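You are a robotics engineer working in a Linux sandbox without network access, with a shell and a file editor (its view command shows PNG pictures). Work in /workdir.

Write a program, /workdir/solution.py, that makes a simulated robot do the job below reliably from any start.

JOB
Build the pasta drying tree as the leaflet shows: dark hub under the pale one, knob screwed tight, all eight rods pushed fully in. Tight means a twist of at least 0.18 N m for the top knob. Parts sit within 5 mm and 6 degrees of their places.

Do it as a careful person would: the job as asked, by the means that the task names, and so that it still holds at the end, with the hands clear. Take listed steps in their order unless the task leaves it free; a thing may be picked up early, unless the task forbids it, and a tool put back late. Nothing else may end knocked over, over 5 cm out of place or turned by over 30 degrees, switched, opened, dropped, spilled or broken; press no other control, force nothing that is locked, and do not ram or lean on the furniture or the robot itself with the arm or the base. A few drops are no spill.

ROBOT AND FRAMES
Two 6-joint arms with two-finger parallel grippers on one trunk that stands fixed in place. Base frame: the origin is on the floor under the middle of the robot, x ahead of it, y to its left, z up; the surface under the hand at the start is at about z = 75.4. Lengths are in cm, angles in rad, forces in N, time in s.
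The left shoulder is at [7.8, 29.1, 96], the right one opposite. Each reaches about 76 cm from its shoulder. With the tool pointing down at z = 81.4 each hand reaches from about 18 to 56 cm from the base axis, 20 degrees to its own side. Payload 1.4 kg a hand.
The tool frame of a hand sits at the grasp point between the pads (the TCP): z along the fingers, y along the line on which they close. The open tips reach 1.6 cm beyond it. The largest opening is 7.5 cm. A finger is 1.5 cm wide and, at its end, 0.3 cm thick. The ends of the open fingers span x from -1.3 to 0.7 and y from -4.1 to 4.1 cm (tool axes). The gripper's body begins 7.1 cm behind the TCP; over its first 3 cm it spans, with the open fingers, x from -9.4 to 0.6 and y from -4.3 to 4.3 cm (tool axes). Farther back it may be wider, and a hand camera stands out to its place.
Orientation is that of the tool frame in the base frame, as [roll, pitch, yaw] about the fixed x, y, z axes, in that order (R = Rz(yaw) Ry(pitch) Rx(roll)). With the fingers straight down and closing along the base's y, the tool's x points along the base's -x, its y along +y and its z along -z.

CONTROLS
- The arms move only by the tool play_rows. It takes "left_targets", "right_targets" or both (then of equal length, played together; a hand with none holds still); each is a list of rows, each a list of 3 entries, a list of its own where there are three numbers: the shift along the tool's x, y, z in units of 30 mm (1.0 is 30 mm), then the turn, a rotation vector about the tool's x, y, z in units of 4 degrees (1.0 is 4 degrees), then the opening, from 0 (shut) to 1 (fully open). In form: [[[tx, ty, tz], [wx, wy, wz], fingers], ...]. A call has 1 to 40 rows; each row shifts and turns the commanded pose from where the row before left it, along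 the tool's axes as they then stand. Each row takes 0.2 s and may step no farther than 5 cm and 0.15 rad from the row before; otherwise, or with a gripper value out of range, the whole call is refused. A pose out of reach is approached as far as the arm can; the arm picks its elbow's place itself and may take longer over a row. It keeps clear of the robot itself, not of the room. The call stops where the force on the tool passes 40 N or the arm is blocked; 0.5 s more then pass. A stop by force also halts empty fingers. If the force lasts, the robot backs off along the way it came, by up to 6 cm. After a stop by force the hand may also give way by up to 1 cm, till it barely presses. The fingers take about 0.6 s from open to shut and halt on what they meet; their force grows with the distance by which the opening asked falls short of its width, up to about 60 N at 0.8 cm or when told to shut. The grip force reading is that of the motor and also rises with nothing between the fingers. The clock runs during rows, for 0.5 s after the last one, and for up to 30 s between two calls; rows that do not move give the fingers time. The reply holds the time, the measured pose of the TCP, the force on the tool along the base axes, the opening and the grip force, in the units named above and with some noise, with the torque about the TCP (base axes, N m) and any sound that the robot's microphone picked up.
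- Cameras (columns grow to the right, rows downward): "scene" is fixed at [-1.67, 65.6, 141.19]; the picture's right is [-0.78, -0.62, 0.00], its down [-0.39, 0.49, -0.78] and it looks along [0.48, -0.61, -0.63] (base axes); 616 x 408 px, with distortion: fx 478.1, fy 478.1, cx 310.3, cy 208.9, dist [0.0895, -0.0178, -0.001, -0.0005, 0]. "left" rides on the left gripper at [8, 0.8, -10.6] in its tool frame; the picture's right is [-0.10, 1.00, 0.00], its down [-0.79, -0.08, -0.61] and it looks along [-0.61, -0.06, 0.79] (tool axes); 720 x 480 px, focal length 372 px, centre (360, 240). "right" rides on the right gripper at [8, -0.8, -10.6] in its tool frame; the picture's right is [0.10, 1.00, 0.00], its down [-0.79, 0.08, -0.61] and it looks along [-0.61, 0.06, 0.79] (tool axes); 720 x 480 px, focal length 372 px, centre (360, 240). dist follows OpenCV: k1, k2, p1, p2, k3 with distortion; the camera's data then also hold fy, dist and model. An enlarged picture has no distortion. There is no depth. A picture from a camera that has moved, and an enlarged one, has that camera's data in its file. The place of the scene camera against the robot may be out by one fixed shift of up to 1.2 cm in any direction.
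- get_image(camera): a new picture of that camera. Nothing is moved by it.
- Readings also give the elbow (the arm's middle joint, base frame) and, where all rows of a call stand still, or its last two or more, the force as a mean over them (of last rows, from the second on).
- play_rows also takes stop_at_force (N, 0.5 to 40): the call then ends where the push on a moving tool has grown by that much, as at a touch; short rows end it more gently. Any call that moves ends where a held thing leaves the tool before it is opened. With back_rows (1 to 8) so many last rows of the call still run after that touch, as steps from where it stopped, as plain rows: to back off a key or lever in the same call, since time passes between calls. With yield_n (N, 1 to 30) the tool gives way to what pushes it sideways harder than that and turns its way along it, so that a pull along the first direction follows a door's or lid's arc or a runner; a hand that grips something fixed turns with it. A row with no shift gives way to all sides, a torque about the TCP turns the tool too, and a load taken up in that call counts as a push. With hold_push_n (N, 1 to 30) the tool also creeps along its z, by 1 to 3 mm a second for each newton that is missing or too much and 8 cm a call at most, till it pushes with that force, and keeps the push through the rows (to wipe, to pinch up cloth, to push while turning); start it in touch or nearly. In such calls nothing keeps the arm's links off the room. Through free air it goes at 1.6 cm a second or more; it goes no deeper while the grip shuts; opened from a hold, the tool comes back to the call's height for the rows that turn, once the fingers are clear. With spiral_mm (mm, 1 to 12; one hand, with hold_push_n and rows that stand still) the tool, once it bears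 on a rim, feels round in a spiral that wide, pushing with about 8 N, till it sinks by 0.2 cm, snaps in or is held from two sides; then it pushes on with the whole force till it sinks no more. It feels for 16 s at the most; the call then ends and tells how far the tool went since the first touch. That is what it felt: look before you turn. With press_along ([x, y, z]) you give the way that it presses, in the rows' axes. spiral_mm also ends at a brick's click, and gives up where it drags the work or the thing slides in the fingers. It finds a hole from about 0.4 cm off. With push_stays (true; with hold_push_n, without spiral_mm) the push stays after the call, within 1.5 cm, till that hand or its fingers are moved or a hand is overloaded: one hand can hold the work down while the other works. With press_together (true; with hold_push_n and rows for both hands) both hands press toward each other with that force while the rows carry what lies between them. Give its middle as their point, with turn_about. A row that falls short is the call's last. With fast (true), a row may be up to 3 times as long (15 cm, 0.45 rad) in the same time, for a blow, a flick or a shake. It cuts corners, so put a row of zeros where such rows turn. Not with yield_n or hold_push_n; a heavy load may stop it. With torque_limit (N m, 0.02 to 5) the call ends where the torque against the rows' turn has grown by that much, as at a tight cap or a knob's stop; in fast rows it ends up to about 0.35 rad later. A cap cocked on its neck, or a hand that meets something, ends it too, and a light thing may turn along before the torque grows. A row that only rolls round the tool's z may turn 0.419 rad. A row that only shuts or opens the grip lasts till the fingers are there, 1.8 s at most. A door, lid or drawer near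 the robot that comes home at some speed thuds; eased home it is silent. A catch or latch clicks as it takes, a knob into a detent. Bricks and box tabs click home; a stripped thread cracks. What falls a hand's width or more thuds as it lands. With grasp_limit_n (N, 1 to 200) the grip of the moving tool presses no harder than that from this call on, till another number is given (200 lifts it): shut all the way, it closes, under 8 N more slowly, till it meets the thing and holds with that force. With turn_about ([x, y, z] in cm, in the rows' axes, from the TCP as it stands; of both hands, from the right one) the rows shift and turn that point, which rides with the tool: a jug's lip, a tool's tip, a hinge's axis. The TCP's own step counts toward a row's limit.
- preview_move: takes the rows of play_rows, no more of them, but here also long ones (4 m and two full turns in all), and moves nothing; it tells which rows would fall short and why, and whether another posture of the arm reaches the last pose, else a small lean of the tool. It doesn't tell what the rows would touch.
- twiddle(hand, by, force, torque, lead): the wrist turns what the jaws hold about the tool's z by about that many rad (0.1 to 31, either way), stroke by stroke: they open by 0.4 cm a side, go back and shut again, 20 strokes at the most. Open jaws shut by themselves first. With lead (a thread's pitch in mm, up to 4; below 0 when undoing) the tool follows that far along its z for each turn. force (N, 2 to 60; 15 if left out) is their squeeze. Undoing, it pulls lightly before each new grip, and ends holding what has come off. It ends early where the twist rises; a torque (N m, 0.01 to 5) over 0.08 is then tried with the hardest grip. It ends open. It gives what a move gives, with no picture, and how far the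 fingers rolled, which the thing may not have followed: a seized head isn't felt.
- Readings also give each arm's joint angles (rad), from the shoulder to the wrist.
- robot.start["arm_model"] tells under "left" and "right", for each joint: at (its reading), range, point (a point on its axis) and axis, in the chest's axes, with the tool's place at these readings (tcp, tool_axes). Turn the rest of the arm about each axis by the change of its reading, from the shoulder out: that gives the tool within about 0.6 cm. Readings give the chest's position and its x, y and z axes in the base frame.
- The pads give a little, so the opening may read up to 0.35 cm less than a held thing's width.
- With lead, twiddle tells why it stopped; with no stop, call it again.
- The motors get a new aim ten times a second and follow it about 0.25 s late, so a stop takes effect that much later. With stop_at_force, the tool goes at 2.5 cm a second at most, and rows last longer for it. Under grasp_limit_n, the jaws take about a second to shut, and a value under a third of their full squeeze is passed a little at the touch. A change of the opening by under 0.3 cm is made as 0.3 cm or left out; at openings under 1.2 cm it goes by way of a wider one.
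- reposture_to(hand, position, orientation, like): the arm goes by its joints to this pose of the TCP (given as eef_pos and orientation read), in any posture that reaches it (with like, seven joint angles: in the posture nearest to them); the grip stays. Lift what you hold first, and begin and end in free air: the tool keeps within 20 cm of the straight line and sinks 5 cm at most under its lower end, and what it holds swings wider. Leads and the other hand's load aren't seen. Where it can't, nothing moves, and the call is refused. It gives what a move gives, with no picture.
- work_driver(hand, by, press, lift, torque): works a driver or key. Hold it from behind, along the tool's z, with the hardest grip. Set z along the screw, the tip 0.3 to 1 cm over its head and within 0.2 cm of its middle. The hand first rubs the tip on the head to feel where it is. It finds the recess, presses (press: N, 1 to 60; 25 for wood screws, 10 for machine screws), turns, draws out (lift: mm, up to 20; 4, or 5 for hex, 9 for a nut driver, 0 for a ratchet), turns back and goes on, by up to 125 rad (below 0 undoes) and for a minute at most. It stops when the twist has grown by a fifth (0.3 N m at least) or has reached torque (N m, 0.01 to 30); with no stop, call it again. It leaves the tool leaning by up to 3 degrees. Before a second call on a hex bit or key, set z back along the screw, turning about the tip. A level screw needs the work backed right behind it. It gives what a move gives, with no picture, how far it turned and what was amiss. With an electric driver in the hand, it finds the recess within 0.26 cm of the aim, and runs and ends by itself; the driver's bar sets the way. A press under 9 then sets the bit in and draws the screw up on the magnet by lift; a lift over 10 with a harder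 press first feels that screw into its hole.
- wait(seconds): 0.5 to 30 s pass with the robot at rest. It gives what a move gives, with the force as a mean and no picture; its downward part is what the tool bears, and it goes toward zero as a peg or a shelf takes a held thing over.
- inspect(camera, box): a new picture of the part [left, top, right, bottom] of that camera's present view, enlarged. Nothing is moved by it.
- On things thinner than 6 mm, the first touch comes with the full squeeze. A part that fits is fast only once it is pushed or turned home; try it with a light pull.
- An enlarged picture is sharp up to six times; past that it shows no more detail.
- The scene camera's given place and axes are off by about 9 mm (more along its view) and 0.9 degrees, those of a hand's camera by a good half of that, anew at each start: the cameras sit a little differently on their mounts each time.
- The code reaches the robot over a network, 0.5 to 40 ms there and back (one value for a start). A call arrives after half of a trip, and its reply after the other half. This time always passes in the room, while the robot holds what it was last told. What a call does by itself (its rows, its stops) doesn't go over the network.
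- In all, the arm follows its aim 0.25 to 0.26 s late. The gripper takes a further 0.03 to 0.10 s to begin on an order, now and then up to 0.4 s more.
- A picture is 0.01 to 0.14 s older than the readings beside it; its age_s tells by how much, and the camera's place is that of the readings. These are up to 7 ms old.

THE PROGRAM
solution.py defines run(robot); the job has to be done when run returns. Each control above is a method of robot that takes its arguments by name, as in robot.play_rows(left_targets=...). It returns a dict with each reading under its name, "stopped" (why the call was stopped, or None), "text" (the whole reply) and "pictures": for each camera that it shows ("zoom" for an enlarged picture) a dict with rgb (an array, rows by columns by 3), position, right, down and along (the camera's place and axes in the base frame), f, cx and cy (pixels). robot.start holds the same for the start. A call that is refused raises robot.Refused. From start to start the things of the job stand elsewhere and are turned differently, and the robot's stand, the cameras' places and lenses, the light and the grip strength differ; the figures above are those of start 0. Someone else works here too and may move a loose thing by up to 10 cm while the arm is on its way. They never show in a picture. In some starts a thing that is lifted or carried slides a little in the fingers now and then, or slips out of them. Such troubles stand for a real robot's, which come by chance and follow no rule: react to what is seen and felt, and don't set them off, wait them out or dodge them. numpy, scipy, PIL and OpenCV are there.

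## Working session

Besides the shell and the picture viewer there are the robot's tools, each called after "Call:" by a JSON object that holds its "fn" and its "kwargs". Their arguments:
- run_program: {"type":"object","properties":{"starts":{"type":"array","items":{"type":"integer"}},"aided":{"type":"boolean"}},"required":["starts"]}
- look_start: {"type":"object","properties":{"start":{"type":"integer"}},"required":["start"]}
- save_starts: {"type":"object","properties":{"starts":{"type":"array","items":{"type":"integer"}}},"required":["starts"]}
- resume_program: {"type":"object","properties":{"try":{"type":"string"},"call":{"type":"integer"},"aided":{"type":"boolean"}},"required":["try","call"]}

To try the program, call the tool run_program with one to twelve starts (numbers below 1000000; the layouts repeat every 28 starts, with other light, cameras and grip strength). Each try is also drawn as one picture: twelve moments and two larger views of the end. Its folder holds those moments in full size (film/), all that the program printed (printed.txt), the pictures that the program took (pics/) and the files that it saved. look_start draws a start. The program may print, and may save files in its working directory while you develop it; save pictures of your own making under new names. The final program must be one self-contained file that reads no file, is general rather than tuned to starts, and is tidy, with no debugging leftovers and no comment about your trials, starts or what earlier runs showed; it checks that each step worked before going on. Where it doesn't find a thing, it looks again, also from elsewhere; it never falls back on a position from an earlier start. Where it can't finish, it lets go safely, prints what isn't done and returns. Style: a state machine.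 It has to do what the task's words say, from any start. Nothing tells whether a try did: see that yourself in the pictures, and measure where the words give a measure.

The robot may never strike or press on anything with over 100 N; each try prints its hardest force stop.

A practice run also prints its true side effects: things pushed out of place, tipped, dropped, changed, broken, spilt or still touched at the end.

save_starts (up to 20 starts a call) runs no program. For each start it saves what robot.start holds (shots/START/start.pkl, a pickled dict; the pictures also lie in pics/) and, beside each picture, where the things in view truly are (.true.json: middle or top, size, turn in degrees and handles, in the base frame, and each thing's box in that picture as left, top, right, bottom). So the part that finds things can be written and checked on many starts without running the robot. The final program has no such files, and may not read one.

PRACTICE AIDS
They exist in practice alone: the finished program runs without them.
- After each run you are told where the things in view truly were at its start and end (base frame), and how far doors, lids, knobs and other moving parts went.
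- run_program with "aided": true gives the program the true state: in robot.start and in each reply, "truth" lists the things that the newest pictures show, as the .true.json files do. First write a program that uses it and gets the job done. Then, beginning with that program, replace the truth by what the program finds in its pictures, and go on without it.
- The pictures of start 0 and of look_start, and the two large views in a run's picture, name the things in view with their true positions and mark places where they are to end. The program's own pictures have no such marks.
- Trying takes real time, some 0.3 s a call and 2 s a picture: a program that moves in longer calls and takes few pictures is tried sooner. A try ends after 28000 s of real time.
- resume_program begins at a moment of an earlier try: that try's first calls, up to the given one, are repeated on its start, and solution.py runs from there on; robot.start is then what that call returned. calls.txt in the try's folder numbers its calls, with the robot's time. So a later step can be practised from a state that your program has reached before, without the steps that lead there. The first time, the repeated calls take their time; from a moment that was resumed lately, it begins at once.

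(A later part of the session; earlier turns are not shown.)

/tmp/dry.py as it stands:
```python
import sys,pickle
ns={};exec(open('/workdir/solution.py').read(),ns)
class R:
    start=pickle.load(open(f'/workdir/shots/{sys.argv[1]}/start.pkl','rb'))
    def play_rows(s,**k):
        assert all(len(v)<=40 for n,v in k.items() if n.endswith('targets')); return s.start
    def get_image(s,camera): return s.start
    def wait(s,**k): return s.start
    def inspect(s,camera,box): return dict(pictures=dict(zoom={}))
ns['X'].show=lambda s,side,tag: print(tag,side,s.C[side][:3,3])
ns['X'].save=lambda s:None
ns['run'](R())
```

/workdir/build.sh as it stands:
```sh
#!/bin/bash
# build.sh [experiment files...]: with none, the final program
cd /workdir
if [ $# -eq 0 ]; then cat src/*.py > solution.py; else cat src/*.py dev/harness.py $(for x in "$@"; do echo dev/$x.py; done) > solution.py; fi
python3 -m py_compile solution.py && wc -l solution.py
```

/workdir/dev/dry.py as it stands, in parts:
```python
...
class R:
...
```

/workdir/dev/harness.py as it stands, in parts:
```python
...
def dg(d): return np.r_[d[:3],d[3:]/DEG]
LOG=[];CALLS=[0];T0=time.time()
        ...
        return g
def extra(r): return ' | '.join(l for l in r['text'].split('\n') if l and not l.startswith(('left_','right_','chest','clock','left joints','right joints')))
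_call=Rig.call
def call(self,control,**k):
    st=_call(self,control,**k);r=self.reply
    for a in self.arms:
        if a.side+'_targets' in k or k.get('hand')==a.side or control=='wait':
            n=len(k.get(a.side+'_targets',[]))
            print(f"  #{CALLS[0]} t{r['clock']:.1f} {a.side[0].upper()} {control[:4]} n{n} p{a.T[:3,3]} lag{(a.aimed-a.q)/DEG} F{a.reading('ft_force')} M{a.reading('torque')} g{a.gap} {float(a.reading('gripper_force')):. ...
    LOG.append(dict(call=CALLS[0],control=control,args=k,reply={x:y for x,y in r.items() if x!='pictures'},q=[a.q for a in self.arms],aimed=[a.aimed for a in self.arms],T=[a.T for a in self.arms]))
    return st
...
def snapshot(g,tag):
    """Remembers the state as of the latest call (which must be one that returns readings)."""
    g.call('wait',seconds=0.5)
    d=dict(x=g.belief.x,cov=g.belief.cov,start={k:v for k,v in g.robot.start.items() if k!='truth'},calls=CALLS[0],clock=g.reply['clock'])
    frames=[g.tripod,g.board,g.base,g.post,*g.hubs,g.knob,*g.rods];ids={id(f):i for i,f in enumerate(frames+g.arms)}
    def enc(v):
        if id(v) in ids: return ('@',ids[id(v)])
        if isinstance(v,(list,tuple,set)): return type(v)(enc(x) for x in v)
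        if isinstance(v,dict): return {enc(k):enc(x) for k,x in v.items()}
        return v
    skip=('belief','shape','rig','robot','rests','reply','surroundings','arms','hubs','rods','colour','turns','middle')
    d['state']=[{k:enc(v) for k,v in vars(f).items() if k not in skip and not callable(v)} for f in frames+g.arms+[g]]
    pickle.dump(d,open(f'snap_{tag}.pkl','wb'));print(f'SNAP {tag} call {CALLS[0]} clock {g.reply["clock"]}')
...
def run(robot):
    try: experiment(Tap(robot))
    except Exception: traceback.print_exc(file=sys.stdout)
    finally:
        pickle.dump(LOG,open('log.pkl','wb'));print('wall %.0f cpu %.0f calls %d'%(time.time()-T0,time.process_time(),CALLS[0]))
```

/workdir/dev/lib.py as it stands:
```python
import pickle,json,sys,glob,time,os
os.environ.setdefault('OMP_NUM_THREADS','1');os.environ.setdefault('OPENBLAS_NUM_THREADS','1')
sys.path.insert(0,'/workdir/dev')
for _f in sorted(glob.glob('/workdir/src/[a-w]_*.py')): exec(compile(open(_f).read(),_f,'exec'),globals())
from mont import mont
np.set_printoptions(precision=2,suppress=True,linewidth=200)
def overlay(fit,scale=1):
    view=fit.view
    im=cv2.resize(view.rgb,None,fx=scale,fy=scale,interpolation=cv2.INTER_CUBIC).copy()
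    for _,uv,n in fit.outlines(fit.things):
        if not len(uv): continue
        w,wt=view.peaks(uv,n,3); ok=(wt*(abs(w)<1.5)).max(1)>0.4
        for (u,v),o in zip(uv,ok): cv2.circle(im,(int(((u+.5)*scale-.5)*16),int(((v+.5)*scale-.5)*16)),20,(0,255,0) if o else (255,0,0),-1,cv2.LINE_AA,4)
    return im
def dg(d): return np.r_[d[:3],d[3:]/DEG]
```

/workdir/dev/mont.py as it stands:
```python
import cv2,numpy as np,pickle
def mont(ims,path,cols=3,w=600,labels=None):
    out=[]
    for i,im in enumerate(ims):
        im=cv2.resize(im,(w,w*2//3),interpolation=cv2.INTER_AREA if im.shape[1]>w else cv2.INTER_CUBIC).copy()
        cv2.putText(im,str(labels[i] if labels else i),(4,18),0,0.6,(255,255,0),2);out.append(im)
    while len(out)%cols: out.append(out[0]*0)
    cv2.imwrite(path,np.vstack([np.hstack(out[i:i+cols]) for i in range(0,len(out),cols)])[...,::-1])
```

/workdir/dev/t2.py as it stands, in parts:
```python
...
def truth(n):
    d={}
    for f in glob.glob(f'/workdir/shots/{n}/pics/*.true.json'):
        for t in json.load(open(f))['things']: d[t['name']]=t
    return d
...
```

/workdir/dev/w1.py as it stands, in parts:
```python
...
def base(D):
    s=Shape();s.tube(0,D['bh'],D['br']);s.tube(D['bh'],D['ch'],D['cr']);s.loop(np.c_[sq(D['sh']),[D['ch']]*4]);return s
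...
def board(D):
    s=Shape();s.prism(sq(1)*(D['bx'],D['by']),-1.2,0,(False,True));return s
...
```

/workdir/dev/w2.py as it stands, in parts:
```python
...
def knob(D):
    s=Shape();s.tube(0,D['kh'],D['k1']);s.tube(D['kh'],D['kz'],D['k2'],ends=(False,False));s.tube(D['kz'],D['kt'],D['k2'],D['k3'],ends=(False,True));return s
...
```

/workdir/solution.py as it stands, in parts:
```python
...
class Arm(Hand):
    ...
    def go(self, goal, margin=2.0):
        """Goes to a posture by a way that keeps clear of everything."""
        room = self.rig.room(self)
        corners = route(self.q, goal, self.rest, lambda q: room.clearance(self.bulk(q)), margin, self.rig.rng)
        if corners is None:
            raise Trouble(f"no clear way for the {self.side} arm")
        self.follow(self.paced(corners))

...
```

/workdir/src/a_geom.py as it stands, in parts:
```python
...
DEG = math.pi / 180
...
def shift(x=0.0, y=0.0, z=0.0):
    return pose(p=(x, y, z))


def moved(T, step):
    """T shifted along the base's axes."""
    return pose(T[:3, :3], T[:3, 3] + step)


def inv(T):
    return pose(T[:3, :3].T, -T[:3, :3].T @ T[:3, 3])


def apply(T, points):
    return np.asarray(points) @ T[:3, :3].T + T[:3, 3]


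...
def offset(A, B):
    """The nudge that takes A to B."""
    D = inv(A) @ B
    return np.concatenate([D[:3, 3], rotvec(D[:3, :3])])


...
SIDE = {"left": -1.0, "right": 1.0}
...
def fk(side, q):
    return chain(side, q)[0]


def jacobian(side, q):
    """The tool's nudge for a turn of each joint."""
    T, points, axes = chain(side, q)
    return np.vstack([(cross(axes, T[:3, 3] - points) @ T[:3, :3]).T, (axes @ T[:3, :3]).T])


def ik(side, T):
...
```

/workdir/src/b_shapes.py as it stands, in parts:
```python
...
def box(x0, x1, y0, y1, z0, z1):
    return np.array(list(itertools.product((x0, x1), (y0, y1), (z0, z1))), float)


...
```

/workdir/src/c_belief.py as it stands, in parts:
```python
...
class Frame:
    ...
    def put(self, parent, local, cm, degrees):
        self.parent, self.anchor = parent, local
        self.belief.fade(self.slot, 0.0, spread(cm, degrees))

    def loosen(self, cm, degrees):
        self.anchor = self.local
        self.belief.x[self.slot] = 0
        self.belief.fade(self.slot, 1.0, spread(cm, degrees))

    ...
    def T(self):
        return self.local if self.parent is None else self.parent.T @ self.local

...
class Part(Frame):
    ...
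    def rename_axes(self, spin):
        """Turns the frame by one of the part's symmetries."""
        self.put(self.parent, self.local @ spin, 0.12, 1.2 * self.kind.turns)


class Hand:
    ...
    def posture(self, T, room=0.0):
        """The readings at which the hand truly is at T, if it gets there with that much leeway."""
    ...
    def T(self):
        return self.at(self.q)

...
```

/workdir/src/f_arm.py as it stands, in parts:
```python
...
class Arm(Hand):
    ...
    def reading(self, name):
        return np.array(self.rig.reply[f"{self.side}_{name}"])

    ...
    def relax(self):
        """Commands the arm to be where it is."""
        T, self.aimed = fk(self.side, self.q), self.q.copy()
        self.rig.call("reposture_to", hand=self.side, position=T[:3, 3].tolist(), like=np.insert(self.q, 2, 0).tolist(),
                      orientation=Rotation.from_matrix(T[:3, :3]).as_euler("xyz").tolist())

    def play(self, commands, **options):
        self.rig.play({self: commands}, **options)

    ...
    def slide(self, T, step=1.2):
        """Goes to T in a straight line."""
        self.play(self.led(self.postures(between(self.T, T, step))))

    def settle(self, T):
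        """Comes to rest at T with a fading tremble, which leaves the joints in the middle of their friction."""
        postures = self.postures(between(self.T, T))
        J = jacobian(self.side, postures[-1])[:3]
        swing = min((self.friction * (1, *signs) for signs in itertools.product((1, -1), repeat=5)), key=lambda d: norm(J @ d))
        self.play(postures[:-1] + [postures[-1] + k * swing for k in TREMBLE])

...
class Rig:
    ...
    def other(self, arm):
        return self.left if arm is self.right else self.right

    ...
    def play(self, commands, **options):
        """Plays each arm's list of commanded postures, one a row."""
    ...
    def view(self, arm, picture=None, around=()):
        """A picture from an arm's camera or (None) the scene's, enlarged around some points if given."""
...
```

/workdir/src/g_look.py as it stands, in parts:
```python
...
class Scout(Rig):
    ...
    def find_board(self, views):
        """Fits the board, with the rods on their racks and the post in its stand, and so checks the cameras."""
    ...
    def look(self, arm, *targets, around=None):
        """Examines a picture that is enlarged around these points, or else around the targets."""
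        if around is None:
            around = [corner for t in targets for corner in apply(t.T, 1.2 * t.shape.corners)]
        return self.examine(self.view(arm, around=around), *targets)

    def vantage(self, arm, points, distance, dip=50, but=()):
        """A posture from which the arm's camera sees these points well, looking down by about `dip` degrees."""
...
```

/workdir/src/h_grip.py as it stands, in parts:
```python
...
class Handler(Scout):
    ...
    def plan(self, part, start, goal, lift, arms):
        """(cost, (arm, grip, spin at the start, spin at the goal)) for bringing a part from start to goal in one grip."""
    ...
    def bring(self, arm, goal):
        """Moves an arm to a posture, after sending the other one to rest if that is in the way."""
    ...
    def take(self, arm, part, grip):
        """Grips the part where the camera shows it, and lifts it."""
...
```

```bash
cd /workdir && cat > dev/xlib.py <<'E'
def cloud(T,half): return apply(T,box(-half,half,-half,half,0,0)[::2].tolist()+[[0,0,0]])
def begin(robot,cls):
    g=cls(robot);V=[g.view(a,robot.start['pictures'][a.side if a else 'scene']) for a in (None,g.left,g.right)]
    ok=g.find_board(V);print('board',g.board.T[:3,3],len(ok))
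    g.base.put(g.board,shift(1),(.3,.3,.02),(.05,.05,3))
    for h,y in zip(g.hubs,(23,32.5)): h.put(g.board,shift(10,y,1.4),(.3,.3,.02),(.1,.1,3))
    k=robot.truth['top knob']['centre'];p=robot.truth['square post']['centre']
    g.knob.put(g.board,shift(k[0]-p[0]+10,k[1]-p[1]-32,k[2]-76.6),.3,(5,5,0))
    for a in g.arms: a.relax()
    for a in g.arms: a.go(a.rest);g.look(a)
    return g
def fetch(g,part,host,seat,travel,arms=None):
    part.host,part.seat=host,seat
    c,(a,grip,s0,s1)=g.plan(part,part.T,host.T@seat,host.T[:3,:3]@seat[:3,2]*(travel+1.5),arms or g.arms);print('plan',part.name,c,a.side)
    g.take(a,part,s0@grip);part.rename_axes(s0@inv(s1));print('in hand',dg(offset(inv(s1@grip),part.local)));return a
def err(part): return offset(part.host.T@part.seat,part.T)
def want(part,h): return part.host.T@part.seat@shift(z=h)@inv(part.local)
def align(g,a,part,travel,tip,dip=20,move=True):
    o=g.other(a);g.bring(a,a.posture(want(part,travel+1.5)))
    mouth=part.host.T@part.seat@shift(z=travel-tip);pts=np.vstack([cloud(mouth@shift(z=z),1.5) for z in (-1,1.5)]);wide=np.vstack([cloud(mouth@shift(z=z),3) for z in (-3,4)])
    if move: o.go(g.vantage(o,pts,18,dip))
    part.loosen(.1,1*part.kind.turns);g.look(o);g.look(a);
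    for i in range(2):
        a.settle(want(part,travel+.6));g.look(o,part,part.host,around=wide);g.look(a,part,around=wide);print('err',dg(err(part)))
E
cat > dev/x3.py <<'E'
def experiment(robot):
    g=begin(robot,Handler);L,R=g.arms
    a=R;a.go(g.vantage(a,cloud(g.base.T@shift(z=4.7),2.4),22));g.look(a);g.look(a,g.base,around=cloud(g.base.T@shift(z=4),4))
    p=g.post;a=fetch(g,p,g.base,shift(z=2.3),2.4)
    align(g,a,p,2.4,0,35);snapshot(g,'above')
    for h in (2.0,1.2,.4,-.4,-1.2,-2.0):
        a.slide(want(p,h),.4);print('h',h,dg(err(p)))
        if err(p)[2]>h+.4: break
    pts=np.vstack([cloud(g.base.T@shift(z=z),2.4) for z in (3,9)])
    p.loosen(.1,.5);g.look(L,p,g.base,around=pts);g.look(R,p);print('seat',dg(err(p)),robot.truth['square post'])
    A=fk('right',R.aimed)
    for d in (.3,.6,.9,1.2,1.6,2.0,2.5,3,3.5,4):
        R.play([ik('right',moved(A,(0,0,-d)))]*3);print('push',d,dg(err(p)))
        if abs(R.reading('ft_force')[2])>25: break
    p.loosen(.1,.5);g.look(L,p,g.base,around=pts);g.look(R,p);print('seat',dg(err(p)),robot.truth['square post'])
    R.relax();snapshot(g,'seated')
E
python3 - <<'E'
s=open('/workdir/dev/harness.py').read()
s=s.replace("{x:y for x,y in k.items() if not x.endswith('targets')} or '',st or ''","{x:y for x,y in k.items() if not x.endswith('targets') and control!='reposture_to'} or '',r['stopped'] or ''")
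s=s.replace("'colour','turns','middle')","'kind')")
s=s.replace("r['text'].split('\\n') if l and not l.startswith(('left_','right_','chest','clock','left joints','right joints'))","r['text'].split('\\n') if l and not l.startswith(('left_','right_','chest','clock','left joints','right joints'))")
s=s.replace("pickle.dump(LOG,open('log.pkl','wb'));print(","pickle.dump(LOG,open('log.pkl','wb'));print(('.'*90+'\\n')*int(os.environ.get('PAD',0)),end='');print(")
open('/workdir/dev/harness.py','w').write(s)
E
./build.sh xlib x3 && python3 dev/dry.py 0 | cut -c1-150 | tail -8
```

```text
1472 solution.py
               ~~~~~^^^^^^^^^^^^^^^^^^^^^^^^^^^^^
  File "solution.py", line 1447, in fetch
    g.take(a,part,s0@grip);part.rename_axes(s0@inv(s1));print('in hand',dg(offset(inv(s1@grip),part.local)));return a
    ~~~~~~^^^^^^^^^^^^^^^^
  File "solution.py", line 1356, in take
    raise Trouble(f"the fingers missed the {part.name}")
Trouble: the fingers missed the post
wall 3 cpu 5 calls 16
```

Call:
{"fn": "run_program", "kwargs": {"starts": [0,18], "aided": true}}

```text
start 0: the program ran to its end; ended at 67 s after 51 calls; force stops 0; side effects: pasta post is still touched; picture: runs/010_start0/film.png
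truly, at the start (base frame, cm): square post middle [57.0, -24.0, 90.8], turned -90.0 degrees; dark hub middle [57.0, 31.0, 78.0], turned -90.0 degrees; drying rod middle [41.0, 29.5, 78.1], turned 0.0 degrees; drying rod middle [41.0, 33.7, 78.1], turned 0.0 degrees; drying rod middle [41.0, 37.9, 78.1], turned 0.0 degrees; drying rod middle [41.0, 42.1, 78.1], turned 0.0 degrees; pale hub middle [57.0, 40.5, 78.0], turned -90.0 degrees; drying rod middle [41.0, -13.5, 78.1], turned 0.0 degrees; drying rod middle [41.0, -17.7, 78.1], turned 0.0 degrees; drying rod middle [41.0, -21.9, 78.1], turned 0.0 degrees; drying rod middle [41.0, -26.1, 78.1], turned 0.0 degrees; top knob middle [49.5, -9.5, 78.2], turned -70.0 degrees; marble base middle [48.0, 8.0, 78.9], turned -90.0 degrees; blue work board middle [47.0, 8.0, 77.5], turned -90.0 degrees
truly, at the end (base frame, cm): square post middle [48.3, 8.0, 92.0], turned -90.0 degrees; dark hub middle [57.0, 31.0, 78.0], turned -90.0 degrees; drying rod middle [41.0, 29.5, 78.1], turned 0.0 degrees; drying rod middle [41.0, 33.7, 78.1], turned 0.0 degrees; drying rod middle [41.0, 37.9, 78.1], turned 0.0 degrees; drying rod middle [41.0, 42.1, 78.1], turned 0.0 degrees; pale hub middle [57.0, 40.5, 78.0], turned -90.0 degrees; drying rod middle [41.0, -13.5, 78.1], turned 0.0 degrees; drying rod middle [41.0, -17.7, 78.1], turned 0.0 degrees; drying rod middle [41.0, -21.9, 78.1], turned 0.0 degrees; drying rod middle [41.0, -26.1, 78.1], turned 0.0 degrees; top knob middle [49.5, -9.5, 78.2], turned -70.0 degrees; marble base middle [48.0, 8.0, 78.9], turned -90.0 degrees; blue work board middle [47.0, 8.0, 77.5], turned -90.0 degrees; pasta tree leaflet middle [77.5, 8.0, 88.7], turned -90.0 degrees
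16 -1.   -0.57]
  #40 t56.3 R play n3 p[48.03  8.52 91.88] lag[-0.3   1.83  0.81 -0.48 -1.14  0.68] F[-3.1 -2.7  5.2] M[-0.15  0.34  0.08] g1.71 60   
push 0.9 [ 0.46  0.06 -1.11  0.26 -1.44 -1.04]
  #41 t57.5 R play n3 p[48.07  8.54 91.86] lag[-0.34  2.    0.96 -0.45 -1.34  0.9 ] F[-3.7 -1.7  6.3] M[-0.2   0.36  0.11] g1.71 60   
push 1.2 [ 0.57  0.09 -1.13  0.28 -1.71 -1.13]
  #42 t58.6 R play n3 p[48.14  8.55 91.84] lag[-0.36  2.25  1.02 -0.18 -1.64  1.2 ] F[-4.1 -1.7  6.6] M[-0.24  0.34  0.09] g1.71 60   
push 1.6 [ 0.75  0.12 -1.15  0.39 -2.14 -1.32]
  #43 t59.7 R play n3 p[48.24  8.58 91.85] lag[-0.36  2.48  1.15  0.16 -1.84  1.7 ] F[-0.8  1.3  7. ] M[-0.28  0.32  0.16] g1.71 60   
push 2.0 [ 0.97  0.16 -1.14  0.43 -2.6  -1.39]
  #44 t60.9 R play n3 p[48.25  8.59 91.79] lag[-0.45  2.86  1.2   0.23 -2.25  1.98] F[-5.6 -5.4  9.8] M[-0.38  0.3   0.28] g1.71 60   
push 2.5 [ 1.08  0.18 -1.19  0.48 -3.02 -1.61]
  #45 t62.0 R play n3 p[48.28  8.62 91.77] lag[-0.54  3.23  1.27  0.45 -2.62  2.42] F[-4.3 -3.5  9.5] M[-0.37  0.16  0.3 ] g1.71 60   
push 3 [ 1.22  0.22 -1.21  0.51 -3.5  -1.77]
  #46 t63.1 R play n3 p[48.3   8.64 91.73] lag[-0.65  3.56  1.33  0.73 -3.15  2.81] F[-5.2 -3.   9.7] M[-0.4   0.2   0.31] g1.71 59   
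push 3.5 [ 1.38  0.24 -1.24  0.55 -4.03 -2.07]
  #47 t64.2 R play n3 p[48.32  8.65 91.71] lag[-0.75  3.93  1.4   0.91 -3.61  3.3 ] F[-6.4 -3.3 10.1] M[-0.45  0.21  0.36] g1.74 60   
push 4 [ 1.52  0.23 -1.26  0.48 -4.5  -2.3 ]
  #48 look left f959 hand[ 0.02 -0.02  0.    0.04  0.03  0.03] board:116/135 base:176/195 post:70/136 knob:46/64 rod 5:54/61 rod 6:34/58 rod 7:45/49 rod 8:42/43 | post(NO)[ 0.04 -0.04 -0.02 -0.02 -0.15  0.16] base[ 0.04  0.02 -0.    0.01 -0.02  0.05]
  #49 look right f372 hand[-0.12  0.03  0.12 -0.04 -0.09  0.05] post:105/110 | post[-0.19 -0.03 -0.02  0.16  0.1  -0.27]
seat [ 1.5   0.19 -1.2   0.67 -4.64 -2.43] {'name': 'square post', 'centre': [48.3, 8.0, 92.0], 'size': [1.8, 1.8, 28.5], 'yaw': -90.0, 'tilt': 1, 'foot_top_z': [77.8, 106.3]}
  #50 t65.5 R repo n0 p[48.41  8.56 92.05] lag[-0.1   0.21 -0.02 -0.   -0.54  0.39] F[1.2 2.3 1.9] M[-0.1   0.17  0.04] g1.71 60   
  #51 t66.6 L wait n0 p[47.83 16.08 88.1 ] lag[ 0.08  0.08  0.4  -0.31 -0.3  -0.09] F[-2.1  0.3 -0.1] M[0.03 0.01 0.07] g7.5 0 {'seconds': 0.5}  
  #51 t66.6 R wait n0 p[48.41  8.58 92.01] lag[-0.1   0.16  0.01  0.   -0.53  0.3 ] F[-0.6 -0.6  1.2] M[-0.03  0.1   0.03] g1.71 60 {'seconds': 0.5}  
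SNAP seated call 51 clock 66.6
wall 143 cpu 7 calls 51

start 18: the program ran to its end; ended at 65 s after 47 calls; force stops 0; side effects: pasta post is still touched; picture: runs/010_start18/film.png
truly, at the start (base frame, cm): square post middle [52.0, -29.0, 90.8], turned -90.0 degrees; dark hub middle [52.0, 26.0, 78.0], turned -90.0 degrees; drying rod middle [36.0, 24.5, 78.1], turned 0.0 degrees; drying rod middle [36.0, 28.7, 78.1], turned 0.0 degrees; drying rod middle [36.0, 32.9, 78.1], turned 0.0 degrees; drying rod middle [36.0, 37.1, 78.1], turned 0.0 degrees; pale hub middle [52.0, 35.5, 78.0], turned -90.0 degrees; drying rod middle [36.0, -18.5, 78.1], turned 0.0 degrees; drying rod middle [36.0, -22.7, 78.1], turned 0.0 degrees; drying rod middle [36.0, -26.9, 78.1], turned 0.0 degrees; drying rod middle [36.0, -31.1, 78.1], turned 0.0 degrees; top knob middle [49.4, -22.2, 78.2], turned -14.0 degrees; marble base middle [43.0, 3.0, 78.9], turned -90.0 degrees; blue work board middle [42.0, 3.0, 77.5], turned -90.0 degrees
truly, at the end (base frame, cm): square post middle [43.1, 3.0, 92.0], turned -91.0 degrees; dark hub middle [52.0, 26.0, 78.0], turned -90.0 degrees; drying rod middle [36.0, 24.5, 78.1], turned 0.0 degrees; drying rod middle [36.0, 28.7, 78.1], turned 0.0 degrees; drying rod middle [36.0, 32.9, 78.1], turned 0.0 degrees; drying rod middle [36.0, 37.1, 78.1], turned 0.0 degrees; pale hub middle [52.0, 35.5, 78.0], turned -90.0 degrees; drying rod middle [36.0, -18.5, 78.1], turned 0.0 degrees; drying rod middle [36.0, -22.7, 78.1], turned 0.0 degrees; drying rod middle [36.0, -26.9, 78.1], turned 0.0 degrees; drying rod middle [36.0, -31.1, 78.1], turned 0.0 degrees; top knob middle [49.4, -22.2, 78.2], turned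 -14.0 degrees; marble base middle [43.0, 3.0, 78.9], turned -90.0 degrees; blue work board middle [42.0, 3.0, 77.5], turned -90.0 degrees; pasta tree leaflet middle [72.5, 3.0, 88.7], turned -90.0 degrees
0.6 [ 0.35 -0.02  2.08  0.38 -1.04 -0.55]
  #36 t54.3 R play n3 p[42.94  3.67 93.55] lag[-0.02  0.05  0.22  1.24 -0.37  0.56] F[ 0.6  1.7 -0.7] M[-0.03 -0.12 -0.02] g1.7 60   
push 0.9 [ 0.19 -0.01  0.44  0.07 -0.33 -0.45]
  #37 t55.5 R play n3 p[42.93  3.66 93.45] lag[-0.02  0.34  0.24  1.04 -0.38  0.49] F[-0.6  0.6  1.8] M[-0.03 -0.13 -0.05] g1.7 60   
push 1.2 [ 0.2   0.02  0.34  0.23 -0.4  -0.47]
  #38 t56.6 R play n3 p[42.94  3.68 92.94] lag[-0.03  0.18  0.41  0.73 -0.39  0.38] F[0.3 0.9 0.1] M[-0.12 -0.12 -0.01] g1.7 60   
push 1.6 [ 0.17  0.   -0.16  0.08 -0.24 -0.5 ]
  #39 t57.7 R play n3 p[42.94  3.69 92.61] lag[-0.04  0.27  0.5   0.5  -0.37  0.38] F[0.3 1.  0.7] M[-0.07 -0.05 -0.04] g1.7 60   
push 2.0 [ 0.16 -0.   -0.5   0.05 -0.2  -0.48]
  #40 t58.8 R play n3 p[42.94  3.71 92.31] lag[-0.07  0.55  0.61  0.18 -0.34  0.37] F[ 0.4 -0.5  2.4] M[-0.05 -0.01  0.03] g1.7 60   
push 2.5 [ 0.16  0.03 -0.79  0.11 -0.23 -0.46]
  #41 t59.9 R play n3 p[42.93  3.68 92.08] lag[-0.08  0.96  0.6  -0.02 -0.36  0.55] F[-1.3 -1.1  4.1] M[-0.09  0.34  0.08] g1.7 60   
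push 3 [ 0.18  0.02 -1.02  0.14 -0.34 -0.43]
  #42 t61.1 R play n3 p[42.96  3.67 92.05] lag[-0.19  1.46  0.74 -0.25 -0.69  0.85] F[-3.  -1.4  5.7] M[-0.17  0.35  0.09] g1.7 60   
push 3.5 [ 0.3   0.02 -1.06  0.18 -0.69 -0.61]
  #43 t62.2 R play n3 p[43.02  3.63 92.02] lag[-0.31  1.89  0.69  0.2  -1.17  1.36] F[-2.6 -1.8  6.8] M[-0.19  0.37  0.08] g1.7 60   
push 4 [ 0.51 -0.01 -1.09  0.25 -1.31 -0.86]
  #44 look left f921 hand[ 0.01  0.   -0.   -0.04  0.03  0.04] board:18/19 base:200/211 post:126/132 knob:13/14 rod 5:66/70 rod 6:60/63 rod 7:43/50 rod 8:39/41 | post[-0.46 -0.02 -0.09 -0.43  1.58  0.17] base[ 0.   -0.01  0.01 -0.05  0.03  0.03]
  #45 look right f372 hand[ 0.    0.02 -0.02  0.01 -0.01  0.03] post:72/79 | post[ 0.01 -0.02  0.    0.3   0.06  0.09]
seat [ 0.06  0.   -1.19  0.2   0.3  -0.66] {'name': 'square post', 'centre': [43.1, 3.0, 92.0], 'size': [1.8, 1.8, 28.5], 'yaw': -91.0, 'tilt': 1, 'foot_top_z': [77.8, 106.3]}
  #46 t63.5 R repo n0 p[42.87  3.65 92.02] lag[-0.09  0.11  0.01  0.   -0.14  0.1 ] F[0.6 0.8 1.2] M[-0.05  0.09  0.03] g1.7 60   
  #47 t64.5 L wait n0 p[43.88 11.25 89.64] lag[ 0.24  0.79 -1.04  0.44 -0.26 -0.18] F[-1.8  0.3  0.3] M[0.02 0.   0.01] g7.5 0 {'seconds': 0.5}  
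  #47 t64.5 R wait n0 p[42.86  3.65 92.01] lag[-0.09  0.11  0.02 -0.1  -0.14  0.01] F[-1.   1.1  1.2] M[0.05 0.06 0.04] g1.7 60 {'seconds': 0.5}  
SNAP seated call 47 clock 64.5
wall 141 cpu 8 calls 47
```

```bash
cd /workdir && for s in 0 18; do sed -n '8,200p' runs/010_start$s/printed.txt | cut -c1-210 | sed 's/ board:[0-9/]*//; s/ rod [0-9]:[0-9/]*//g' | head -$((s==0?46:44)); echo; done; python3 dev/m.py 2>&1 | tail -3; cat dev/m.py
```

```text
  #7 t13.9 R play n16 p[44.56  5.64 90.31] lag[ 0.2   0.45 -0.5  -0.11  0.13 -0.04] F[-3.7 -4.3 -0.1] M[-0.04  0.06  0.04] g7.5 0   
  #8 look right f372 hand[ 0.43 -0.29  0.25  0.55  0.84 -0.59] base:133/143 dark hub:19/21 pale hub:13/16 | 
  #9 look right f1047 hand[ 0.01 -0.   -0.04  0.03  0.01  0.  ] base:324/342 | base[ 0.02  0.02 -0.03  0.03  0.   -0.17]
plan post 0.9085266712057901 right
  #10 t15.5 R play n1 p[44.56  5.39 89.94] lag[ 0.21 -0.04  0.37 -0.29  0.2  -0.03] F[-1.7 -2.7 -0.1] M[0.01 0.02 0.03] g3.69 0   
  #11 t20.6 R play n22 p[ 52.74 -23.32  91.6 ] lag[ 0.15  0.51  0.48 -1.21 -0.01  0.17] F[-0.1 -0.7  1.2] M[-0.05  0.08 -0.01] g3.69 0   
  #12 look right f372 hand[ 0.15  0.02 -0.12 -0.06  0.27 -0.01] post:146/152 | post[ 0.32 -0.13  0.2  -0.07  0.73 -0.13]
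  #13 t24.1 R play n14 p[ 55.05 -23.4   91.32] lag[ 0.03  0.08 -0.06  0.12 -0.02  0.04] F[0.1 0.5 0.1] M[-0.01 -0.01 -0.03] g3.69 0   
  #14 look right f372 hand[-0.    0.06  0.02 -0.13 -0.02  0.07] post:131/136 | post[-0.05 -0.14  0.03 -0.05  0.28 -0.25]
  #15 t27.6 R play n14 p[ 57.48 -23.36  90.66] lag[-0.1  -0.06 -0.06  0.34 -0.02 -0.11] F[1.1 0.1 0.3] M[0.03 0.04 0.01] g3.69 0   
  #16 t28.5 R play n1 p[ 57.49 -23.45  90.65] lag[ 0.03 -0.05 -0.09  0.34  0.08 -0.12] F[ 1.1  0.1 -0.1] M[-0.01  0.01 -0.05] g1.71 60 {'grasp_limit_n': 200}  
  #17 t30.2 R play n6 p[ 57.18 -23.41  94.56] lag[-0.12 -0.51 -0.89  0.11 -0.04 -0.12] F[ 3.1  0.1 -3.5] M[ 0.03 -0.07  0.01] g1.71 60   
  #18 look right f372 hand[0. 0. 0. 0. 0. 0.] post:89/93 | post[-0.   -0.05 -0.   -0.14 -0.69  0.08]
in hand [-0.07 -0.08 -0.02 -0.3  -0.5   0.08]
  #19 t34.4 R play n17 p[47.7   8.31 96.44] lag[ 0.14  0.5  -0.29  0.11  0.49  0.56] F[2.7 3.9 0.1] M[-0.08  0.08  0.1 ] g1.71 59   
  #20 t37.8 L play n14 p[47.8  15.89 87.99] lag[ 0.13  0.13  0.3  -0.34 -0.3  -0.1 ] F[-6.2  0.3 -0.6] M[ 0.04 -0.04  0.04] g7.5 0   
  #21 look left f372 hand[-0.01  0.14 -0.23 -0.35  0.32  0.13] base:129/142 post:63/67 knob:15/18 | 
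  #22 look right f372 hand[ 0.03 -0.   -0.07 -0.04 -0.    0.01] post:90/94 | 
  #23 t41.5 R play n13 p[47.71  8.37 95.55] lag[-0.09 -0.1  -0.36 -0.54  0.06 -0.08] F[-1.4 -2.1 -1.1] M[ 0.03 -0.04  0.04] g1.71 59   
  #24 look left f805 hand[ 0.02  0.01  0.   -0.03  0.    0.02] base:217/227 post:130/136 knob:33/36 | post[-0.13  0.16  0.05  0.05 -0.13  0.23] base[-
  #25 look right f548 hand[ 0.01  0.    0.   -0.03  0.03 -0.03] post:123/128 | post[ 0.01 -0.    0.   -0.   -0.05 -0.07]
err [-0.47 -0.11  2.53 -0.62  0.48  0.41]
  #26 t45.0 R play n13 p[47.74  8.48 95.53] lag[-0.02 -0.16 -0.35 -0.27  0.2  -0.02] F[-0.1 -0.1 -0.9] M[0.   0.03 0.03] g1.71 60   
  #27 look left f806 hand[ 0.01  0.   -0.   -0.   -0.    0.01] base:218/228 post:131/137 knob:35/39 | post[ 0.03 -0.03 -0.    0.03  0.02 -0.04] base[ 
  #28 look right f550 hand[ 0.    0.    0.   -0.01  0.03 -0.01] post:122/128 | post[ 0.01 -0.    0.   -0.   -0.04 -0.02]
err [-0.28 -0.2   2.52 -0.53  0.55  0.28]
  #29 t46.5 L wait n0 p[47.84 16.12 88.09] lag[ 0.09  0.14  0.32 -0.3  -0.3  -0.1 ] F[-3.   0.8 -0.7] M[ 0.01 -0.03  0.03] g7.5 0 {'seconds': 0.5}  
  #29 t46.5 R wait n0 p[47.78  8.46 95.51] lag[-0.01 -0.16 -0.36 -0.27  0.2  -0.02] F[ 0.5  0.7 -0.4] M[-0.01  0.04  0.  ] g1.71 60 {'seconds': 0.5}  
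SNAP above call 29 clock 46.5
  #30 t47.4 R play n2 p[47.86  8.49 95.01] lag[-0.02  0.54  0.01 -0.15  0.41 -0.15] F[0.  0.8 1.2] M[-0.06  0.    0.03] g1.71 60   
h 2.0 [-0.06 -0.    2.01  0.13  0.01  0.  ]
  #31 t48.6 R play n3 p[47.92  8.51 94.01] lag[ 0.02  0.22  0.18 -0.13  0.3  -0.22] F[ 0.8  0.1 -0.3] M[-0.05 -0.01  0.  ] g1.71 60   
h 1.2 [-0.03 -0.03  1.01 -0.06  0.12  0.03]
  #32 t49.5 R play n2 p[47.96  8.51 93.22] lag[ 0.06  0.21  0.25 -0.21  0.33 -0.19] F[-4.3 -4.2  1.5] M[ 0.05  0.01 -0.04] g1.71 60   
h 0.4 [-0.01 -0.03  0.22 -0.05  0.16  0.08]
  #33 t50.4 R play n2 p[47.93  8.5  92.47] lag[ 0.03  0.34  0.08 -0.05  0.48 -0.19] F[-0.6  1.4  1.2] M[-0.03  0.03 -0.02] g1.71 60   
h -0.4 [-0.02 -0.01 -0.53  0.05  0.1   0.13]
  #34 t51.4 R play n2 p[47.94  8.45 91.95] lag[ 0.02  0.66 -0.07  0.19  0.37 -0.12] F[0.  2.3 4.1] M[-0.05  0.4  -0.09] g1.71 60   
h -1.2 [ 0.07 -0.01 -1.05  0.27 -0.21 -0.04]
  #35 t52.5 R play n3 p[47.92  8.47 91.96] lag[-0.07  1.5   0.24 -0.71  0.17  0.11] F[-3.1 -1.   4.6] M[-0.04  0.33  0.  ] g1.71 60   
h -2.0 [ 0.11  0.01 -1.04  0.3  -0.45 -0.09]
  #36 look left f960 hand[ 0.    0.   -0.    0.01 -0.    0.05] base:189/199 post:123/128 knob:45/52 | post[-0.09  0.07 -0.02 -0.26  0.07 -0.11] base
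  #37 look right f372 hand[ 0.01  0.02 -0.03 -0.02  0.    0.02] post:93/97 | post[ 0.04 -0.04  0.    0.17  0.06  0.01]
seat [ 0.03  0.06 -1.06  0.22 -0.34 -0.16] {'name': 'square post', 'centre': [48.0, 8.0, 92.0], 'size': [1.8, 1.8, 28.5], 'yaw': -90.0, 'tilt': 0, 'foot_top_z': [77.8, 106.3]}
  #38 t54.1 R play n3 p[47.98  8.54 91.92] lag[-0.09  1.51  0.58 -0.64 -0.21  0.5 ] F[-2.8 -3.   5. ] M[-0.11  0.34  0.12] g1.71 60   
push 0.3 [ 0.23  0.04 -1.08  0.09 -0.72 -0.39]

  #7 t14.5 R play n15 p[40.8   2.23 90.16] lag[ 0.32  0.52 -0.77  0.21  0.12  0.31] F[-3.7 -4.  -1.5] M[-0.03  0.02  0.04] g7.5 0   
  #8 look right f372 hand[ 0.12 -0.12 -0.14  0.09 -0.17 -0.14] base:119/131 dark hub:13/15 | 
  #9 look right f908 hand[ 0.01  0.   -0.03  0.03  0.02  0.  ] base:263/291 | base[ 0.02  0.01 -0.03  0.04  0.    0.27]
plan post 1.0641258539168932 right
  #10 t16.0 R play n1 p[40.86  2.16 90.19] lag[ 0.33  0.34 -0.46  0.22  0.11  0.32] F[-1.8 -2.6 -1.6] M[0.03 0.03 0.01] g3.7 0   
  #11 t22.1 R play n26 p[ 47.46 -28.21  91.58] lag[ 0.4   0.35  0.28 -0.61  0.66  0.09] F[ 0.6 -0.7  4.6] M[-0.04  0.08  0.02] g3.7 0   
  #12 look right f372 hand[ 0.19  0.   -0.19  0.01  0.32  0.02] post:141/147 | post[ 0.41 -0.05  0.25 -0.22  1.    0.83]
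  #13 t25.6 R play n14 p[ 49.82 -28.08  91.23] lag[-0.1   0.05 -0.05 -0.21 -0.03 -0.03] F[ 0.5  0.4 -0.7] M[ 0.02 -0.05  0.  ] g3.7 0   
  #14 look right f372 hand[ 0.03 -0.01  0.07  0.05  0.02 -0.  ] post:128/132 | post[-0.07  0.03  0.09 -0.04  0.56  0.4 ]
  #15 t29.0 R play n14 p[ 52.37 -28.07  90.64] lag[-0.01 -0.05 -0.16  0.22  0.01 -0.05] F[ 0.1  0.1 -0.7] M[ 0.03  0.   -0.02] g3.7 0   
  #16 t29.9 R play n1 p[ 52.36 -28.07  90.64] lag[-0.02 -0.05 -0.17  0.22  0.01 -0.05] F[0.  0.2 0.3] M[-0.03 -0.01  0.03] g1.7 60 {'grasp_limit_n': 200}  
  #17 t31.7 R play n6 p[ 52.13 -28.13  94.65] lag[ 0.07 -0.45 -0.5  -0.37  0.04 -0.04] F[-0.7 -0.5 -2.7] M[ 0.   -0.12 -0.02] g1.7 60   
  #18 look right f372 hand[0. 0. 0. 0. 0. 0.] post:79/83 | post[-0.03  0.01 -0.   -0.37 -0.84  1.13]
in hand [ 0.02 -0.03  0.07 -0.42 -0.84  1.11]
  #19 t36.2 R play n19 p[42.6   3.53 96.46] lag[ 0.16  0.08 -0.01 -0.71  0.33 -0.19] F[-0.4 -1.8 -0.5] M[ 0.   -0.03  0.06] g1.7 60   
  #20 t39.6 L play n14 p[43.74 10.97 89.58] lag[ 0.27  1.15 -1.24  0.41 -0.32 -0.19] F[-3.7  1.1  0.6] M[0.01 0.   0.01] g7.5 0   
  #21 look left f372 hand[-0.    0.24 -0.25 -0.28  0.16  0.1 ] base:128/139 post:53/60 knob:12/14 | 
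  #22 look right f372 hand[ 0.04 -0.   -0.09 -0.09 -0.01  0.06] post:47/50 | 
  #23 t43.3 R play n13 p[42.62  3.49 95.55] lag[ 0.12 -0.18 -0.18 -0.59  0.27 -0.07] F[-2.9 -3.8 -0.5] M[-0.01 -0.02 -0.04] g1.7 60   
  #24 look left f785 hand[ 0.02 -0.01 -0.01 -0.02  0.06 -0.01] base:225/235 post:121/127 knob:20/24 | post[-0.12  0.16 -0.03  0.04 -0.3  -1.52] base[ 
  #25 look right f597 hand[-0.02 -0.02 -0.04  0.22 -0.05  0.13] post:126/132 | post[ 0.01  0.02 -0.01  0.07  0.08  0.58]
err [-0.4  -0.11  2.54 -0.41  0.4  -1.06]
  #26 t46.9 R play n13 p[42.63  3.74 95.55] lag[-0.05 -0.39  0.01 -0.71  0.32 -0.2 ] F[-2.3 -5.2 -2.6] M[ 0.11 -0.05  0.07] g1.7 60   
  #27 look left f786 hand[ 0.01  0.01 -0.   -0.    0.    0.  ] base:228/239 post:123/129 knob:18/20 | post[ 0.08 -0.04  0.03  0.   -0.07 -0.32] base[ 
  #28 look right f581 hand[-0.01 -0.   -0.    0.07 -0.01  0.04] post:126/134 | post[-0.    0.   -0.    0.02  0.01  0.14]
err [-0.23 -0.12  2.53 -0.47  0.68 -0.  ]
  #29 t48.5 L wait n0 p[43.86 11.3  89.66] lag[ 0.25  0.87 -1.12  0.44 -0.34 -0.18] F[-2.7  0.7 -0.1] M[0.06 0.04 0.01] g7.5 0 {'seconds': 0.5}  
  #29 t48.5 R wait n0 p[42.75  3.65 95.65] lag[ 0.03 -0.35 -0.04 -0.64  0.32 -0.18] F[ 0.1 -0.2 -0.7] M[0.07 0.   0.01] g1.7 60 {'seconds': 0.5}  
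SNAP above call 29 clock 48.5
  #30 t49.4 R play n2 p[42.83  3.69 95.29] lag[ 0.05  0.55  0.49 -0.67  0.39 -0.37] F[0.6 1.  2.8] M[-0.03  0.2   0.03] g1.7 60   
h 2.0 [ 0.05  0.03  2.2   0.21  0.03 -0.07]
  #31 t50.5 R play n3 p[42.9   3.63 95.24] lag[-0.12  1.23  0.55 -0.25 -0.22  0.67] F[-2.8  1.   5.8] M[-0.14  0.46  0.01] g1.7 60   
h 1.2 [ 0.33 -0.06  2.14  0.09 -0.81 -0.2 ]
  #32 look left f923 hand[ 0.   -0.   -0.01  0.01  0.02  0.  ] base:202/212 post:123/132 knob:14/15 | post[-0.26  0.03 -0.03 -0.11  0.46 -0.2 ] base[ 
  #33 look right f372 hand[ 0.01 -0.   -0.04  0.05 -0.01  0.07] post:71/76 | post[ 0.04 -0.01 -0.    0.1   0.07  0.22]
seat [ 0.07 -0.03  2.11  0.15 -0.29 -0.25] {'name': 'square post', 'centre': [43.0, 3.0, 95.2], 'size': [1.8, 1.8, 28.5], 'yaw': -91.0, 'tilt': 0, 'foot_top_z': [81.0, 109.4]}
  #34 t52.1 R play n3 p[42.87  3.62 95.22] lag[-0.16  1.47  0.68 -0.25 -0.49  0.84] F[-2.2 -2.   5.3] M[-0.1   0.39  0.05] g1.7 60   
push 0.3 [ 0.19 -0.02  2.12  0.23 -0.59 -0.43]
  #35 t53.2 R play n3 p[42.93  3.59 95.19] lag[-0.15  1.69  0.55  0.32 -0.72  1.18] F[-2.9 -1.   6.8] M[-0.13  0.35  0.02] g1.7 60   
push 0.6 [ 0.35 -0.02  2.08  0.38 -1.04 -0.55]
  #36 t54.3 R play n3 p[42.94  3.67 93.55] lag[-0.02  0.05  0.22  1.24 -0.37  0.56] F[ 0.6  1.7 -0.7] M[-0.03 -0.12 -0.02] g1.7 60   
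push 0.9 [ 0.19 -0.01  0.44  0.07 -0.33 -0.45]
  #37 t55.5 R play n3 p[42.93  3.66 93.45] lag[-0.02  0.34  0.24  1.04 -0.38  0.49] F[-0.6  0.6  1.8] M[-0.03 -0.13 -0.05] g1.7 60   
push 1.2 [ 0.2   0.02  0.34  0.23 -0.4  -0.47]

    run=glob.glob(f'/workdir/runs/{sys.argv[1]}*')[0];a,b=int(sys.argv[2]),int(sys.argv[3])
                                   ~~~~~~~~^^^
IndexError: list index out of range
import sys,glob,cv2
sys.path.insert(0,'/workdir/dev')
from mont import mont
# m.py run first last [cols] [w]: montage of overlays
run=glob.glob(f'/workdir/runs/{sys.argv[1]}*')[0];a,b=int(sys.argv[2]),int(sys.argv[3])
fs=[f for f in sorted(glob.glob(run+'/v*.jpg')) if a<=int(f.split('/')[-1][1:5])<=b]
mont([cv2.imread(f)[...,::-1] for f in fs],'/tmp/a.jpg',cols=int(sys.argv[4]) if len(sys.argv)>4 else 4,w=int(sys.argv[5]) if len(sys.argv)>5 else 480,labels=[f.split('/')[-1][1:7] for f in fs])
```

```bash
cd /workdir && cat > dev/stiff.py <<'E'
from lib import *
X=[];Y=[]
for run in sys.argv[1:]:
  for f in glob.glob(f'/workdir/runs/{run}*/log.pkl'):
    for e in pickle.load(open(f,'rb')):
        if e['control']=='play_rows':
          for i,side in enumerate(SIDE):
            if side+'_targets' not in e['args']: continue
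            q=e['q'][i];T=fk(side,q);r=e['reply'];J=jacobian(side,q);J[:3]/=100
            w=np.r_[np.array(r[side+'_ft_force'])@T[:3,:3],np.array(r[side+'_torque'])@T[:3,:3]]
            X.append((e['aimed'][i]-q)/DEG);Y.append(-J.T@w)
            if abs(X[-1]).max()>1.4: print(e['call'],X[-1],Y[-1],Y[-1]/X[-1]/DEG)
E
python3 dev/stiff.py 010; python3 dev/m.py 010_start18 12 45 4 480
```

```text
34 [-0.16  1.47  0.68 -0.25 -0.49  0.84] [-0.01  2.14  0.88  0.13 -0.39  0.22] [  4.08  83.45  74.53 -30.17  45.84  14.86]
35 [-0.15  1.69  0.55  0.32 -0.72  1.18] [-0.59  2.84  1.52  0.41 -0.35  0.19] [218.93  96.26 160.07  72.09  27.84   9.47]
42 [-0.19  1.46  0.74 -0.25 -0.69  0.85] [-0.54  2.2   0.84  0.16 -0.3   0.27] [160.28  86.36  64.91 -36.58  24.49  18.19]
43 [-0.31  1.89  0.69  0.2  -1.17  1.36] [-0.25  2.68  1.16  0.29 -0.44  0.31] [45.34 81.5  96.09 81.44 21.45 12.85]
35 [-0.07  1.5   0.24 -0.71  0.17  0.11] [-0.75  2.14  0.83  0.16 -0.21  0.1 ] [610.46  81.76 195.34 -12.49 -73.69  50.69]
38 [-0.09  1.51  0.58 -0.64 -0.21  0.5 ] [ 0.1   2.24  0.57 -0.01 -0.47  0.29] [-63.37  84.71  55.91   1.09 124.82  32.63]
39 [-0.17  1.75  0.64 -0.63 -0.51  0.61] [-0.68  2.18  0.72  0.05 -0.23  0.26] [235.44  71.2   64.74  -4.24  25.82  24.28]
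40 [-0.3   1.83  0.81 -0.48 -1.14  0.68] [-0.1   2.32  0.62  0.   -0.48  0.31] [19.79 72.67 44.05 -0.28 23.81 25.56]
41 [-0.34  2.    0.96 -0.45 -1.34  0.9 ] [-0.79  2.88  1.09  0.17 -0.34  0.32] [131.93  82.49  65.04 -22.12  14.59  20.3 ]
42 [-0.36  2.25  1.02 -0.18 -1.64  1.2 ] [-0.92  3.01  1.12  0.18 -0.38  0.35] [145.56  76.48  63.01 -57.3   13.39  16.87]
43 [-0.36  2.48  1.15  0.16 -1.84  1.7 ] [-1.02  3.39  2.29  0.71  0.06  0.27] [164.26  78.33 113.76 257.79  -1.83   9.15]
44 [-0.45  2.86  1.2   0.23 -2.25  1.98] [-0.09  4.49  1.26  0.17 -0.97  0.7 ] [11.77 89.83 60.08 43.05 24.68 20.28]
45 [-0.54  3.23  1.27  0.45 -2.62  2.42] [-0.43  4.51  1.79  0.48 -0.69  0.6 ] [45.94 79.97 80.56 61.35 15.19 14.27]
46 [-0.65  3.56  1.33  0.73 -3.15  2.81] [-1.    4.56  1.78  0.46 -0.59  0.61] [88.32 73.49 76.86 36.03 10.8  12.53]
47 [-0.75  3.93  1.4   0.91 -3.61  3.3 ] [-1.38  4.69  1.65  0.39 -0.6   0.69] [105.96  68.43  67.66  24.34   9.58  11.99]
```

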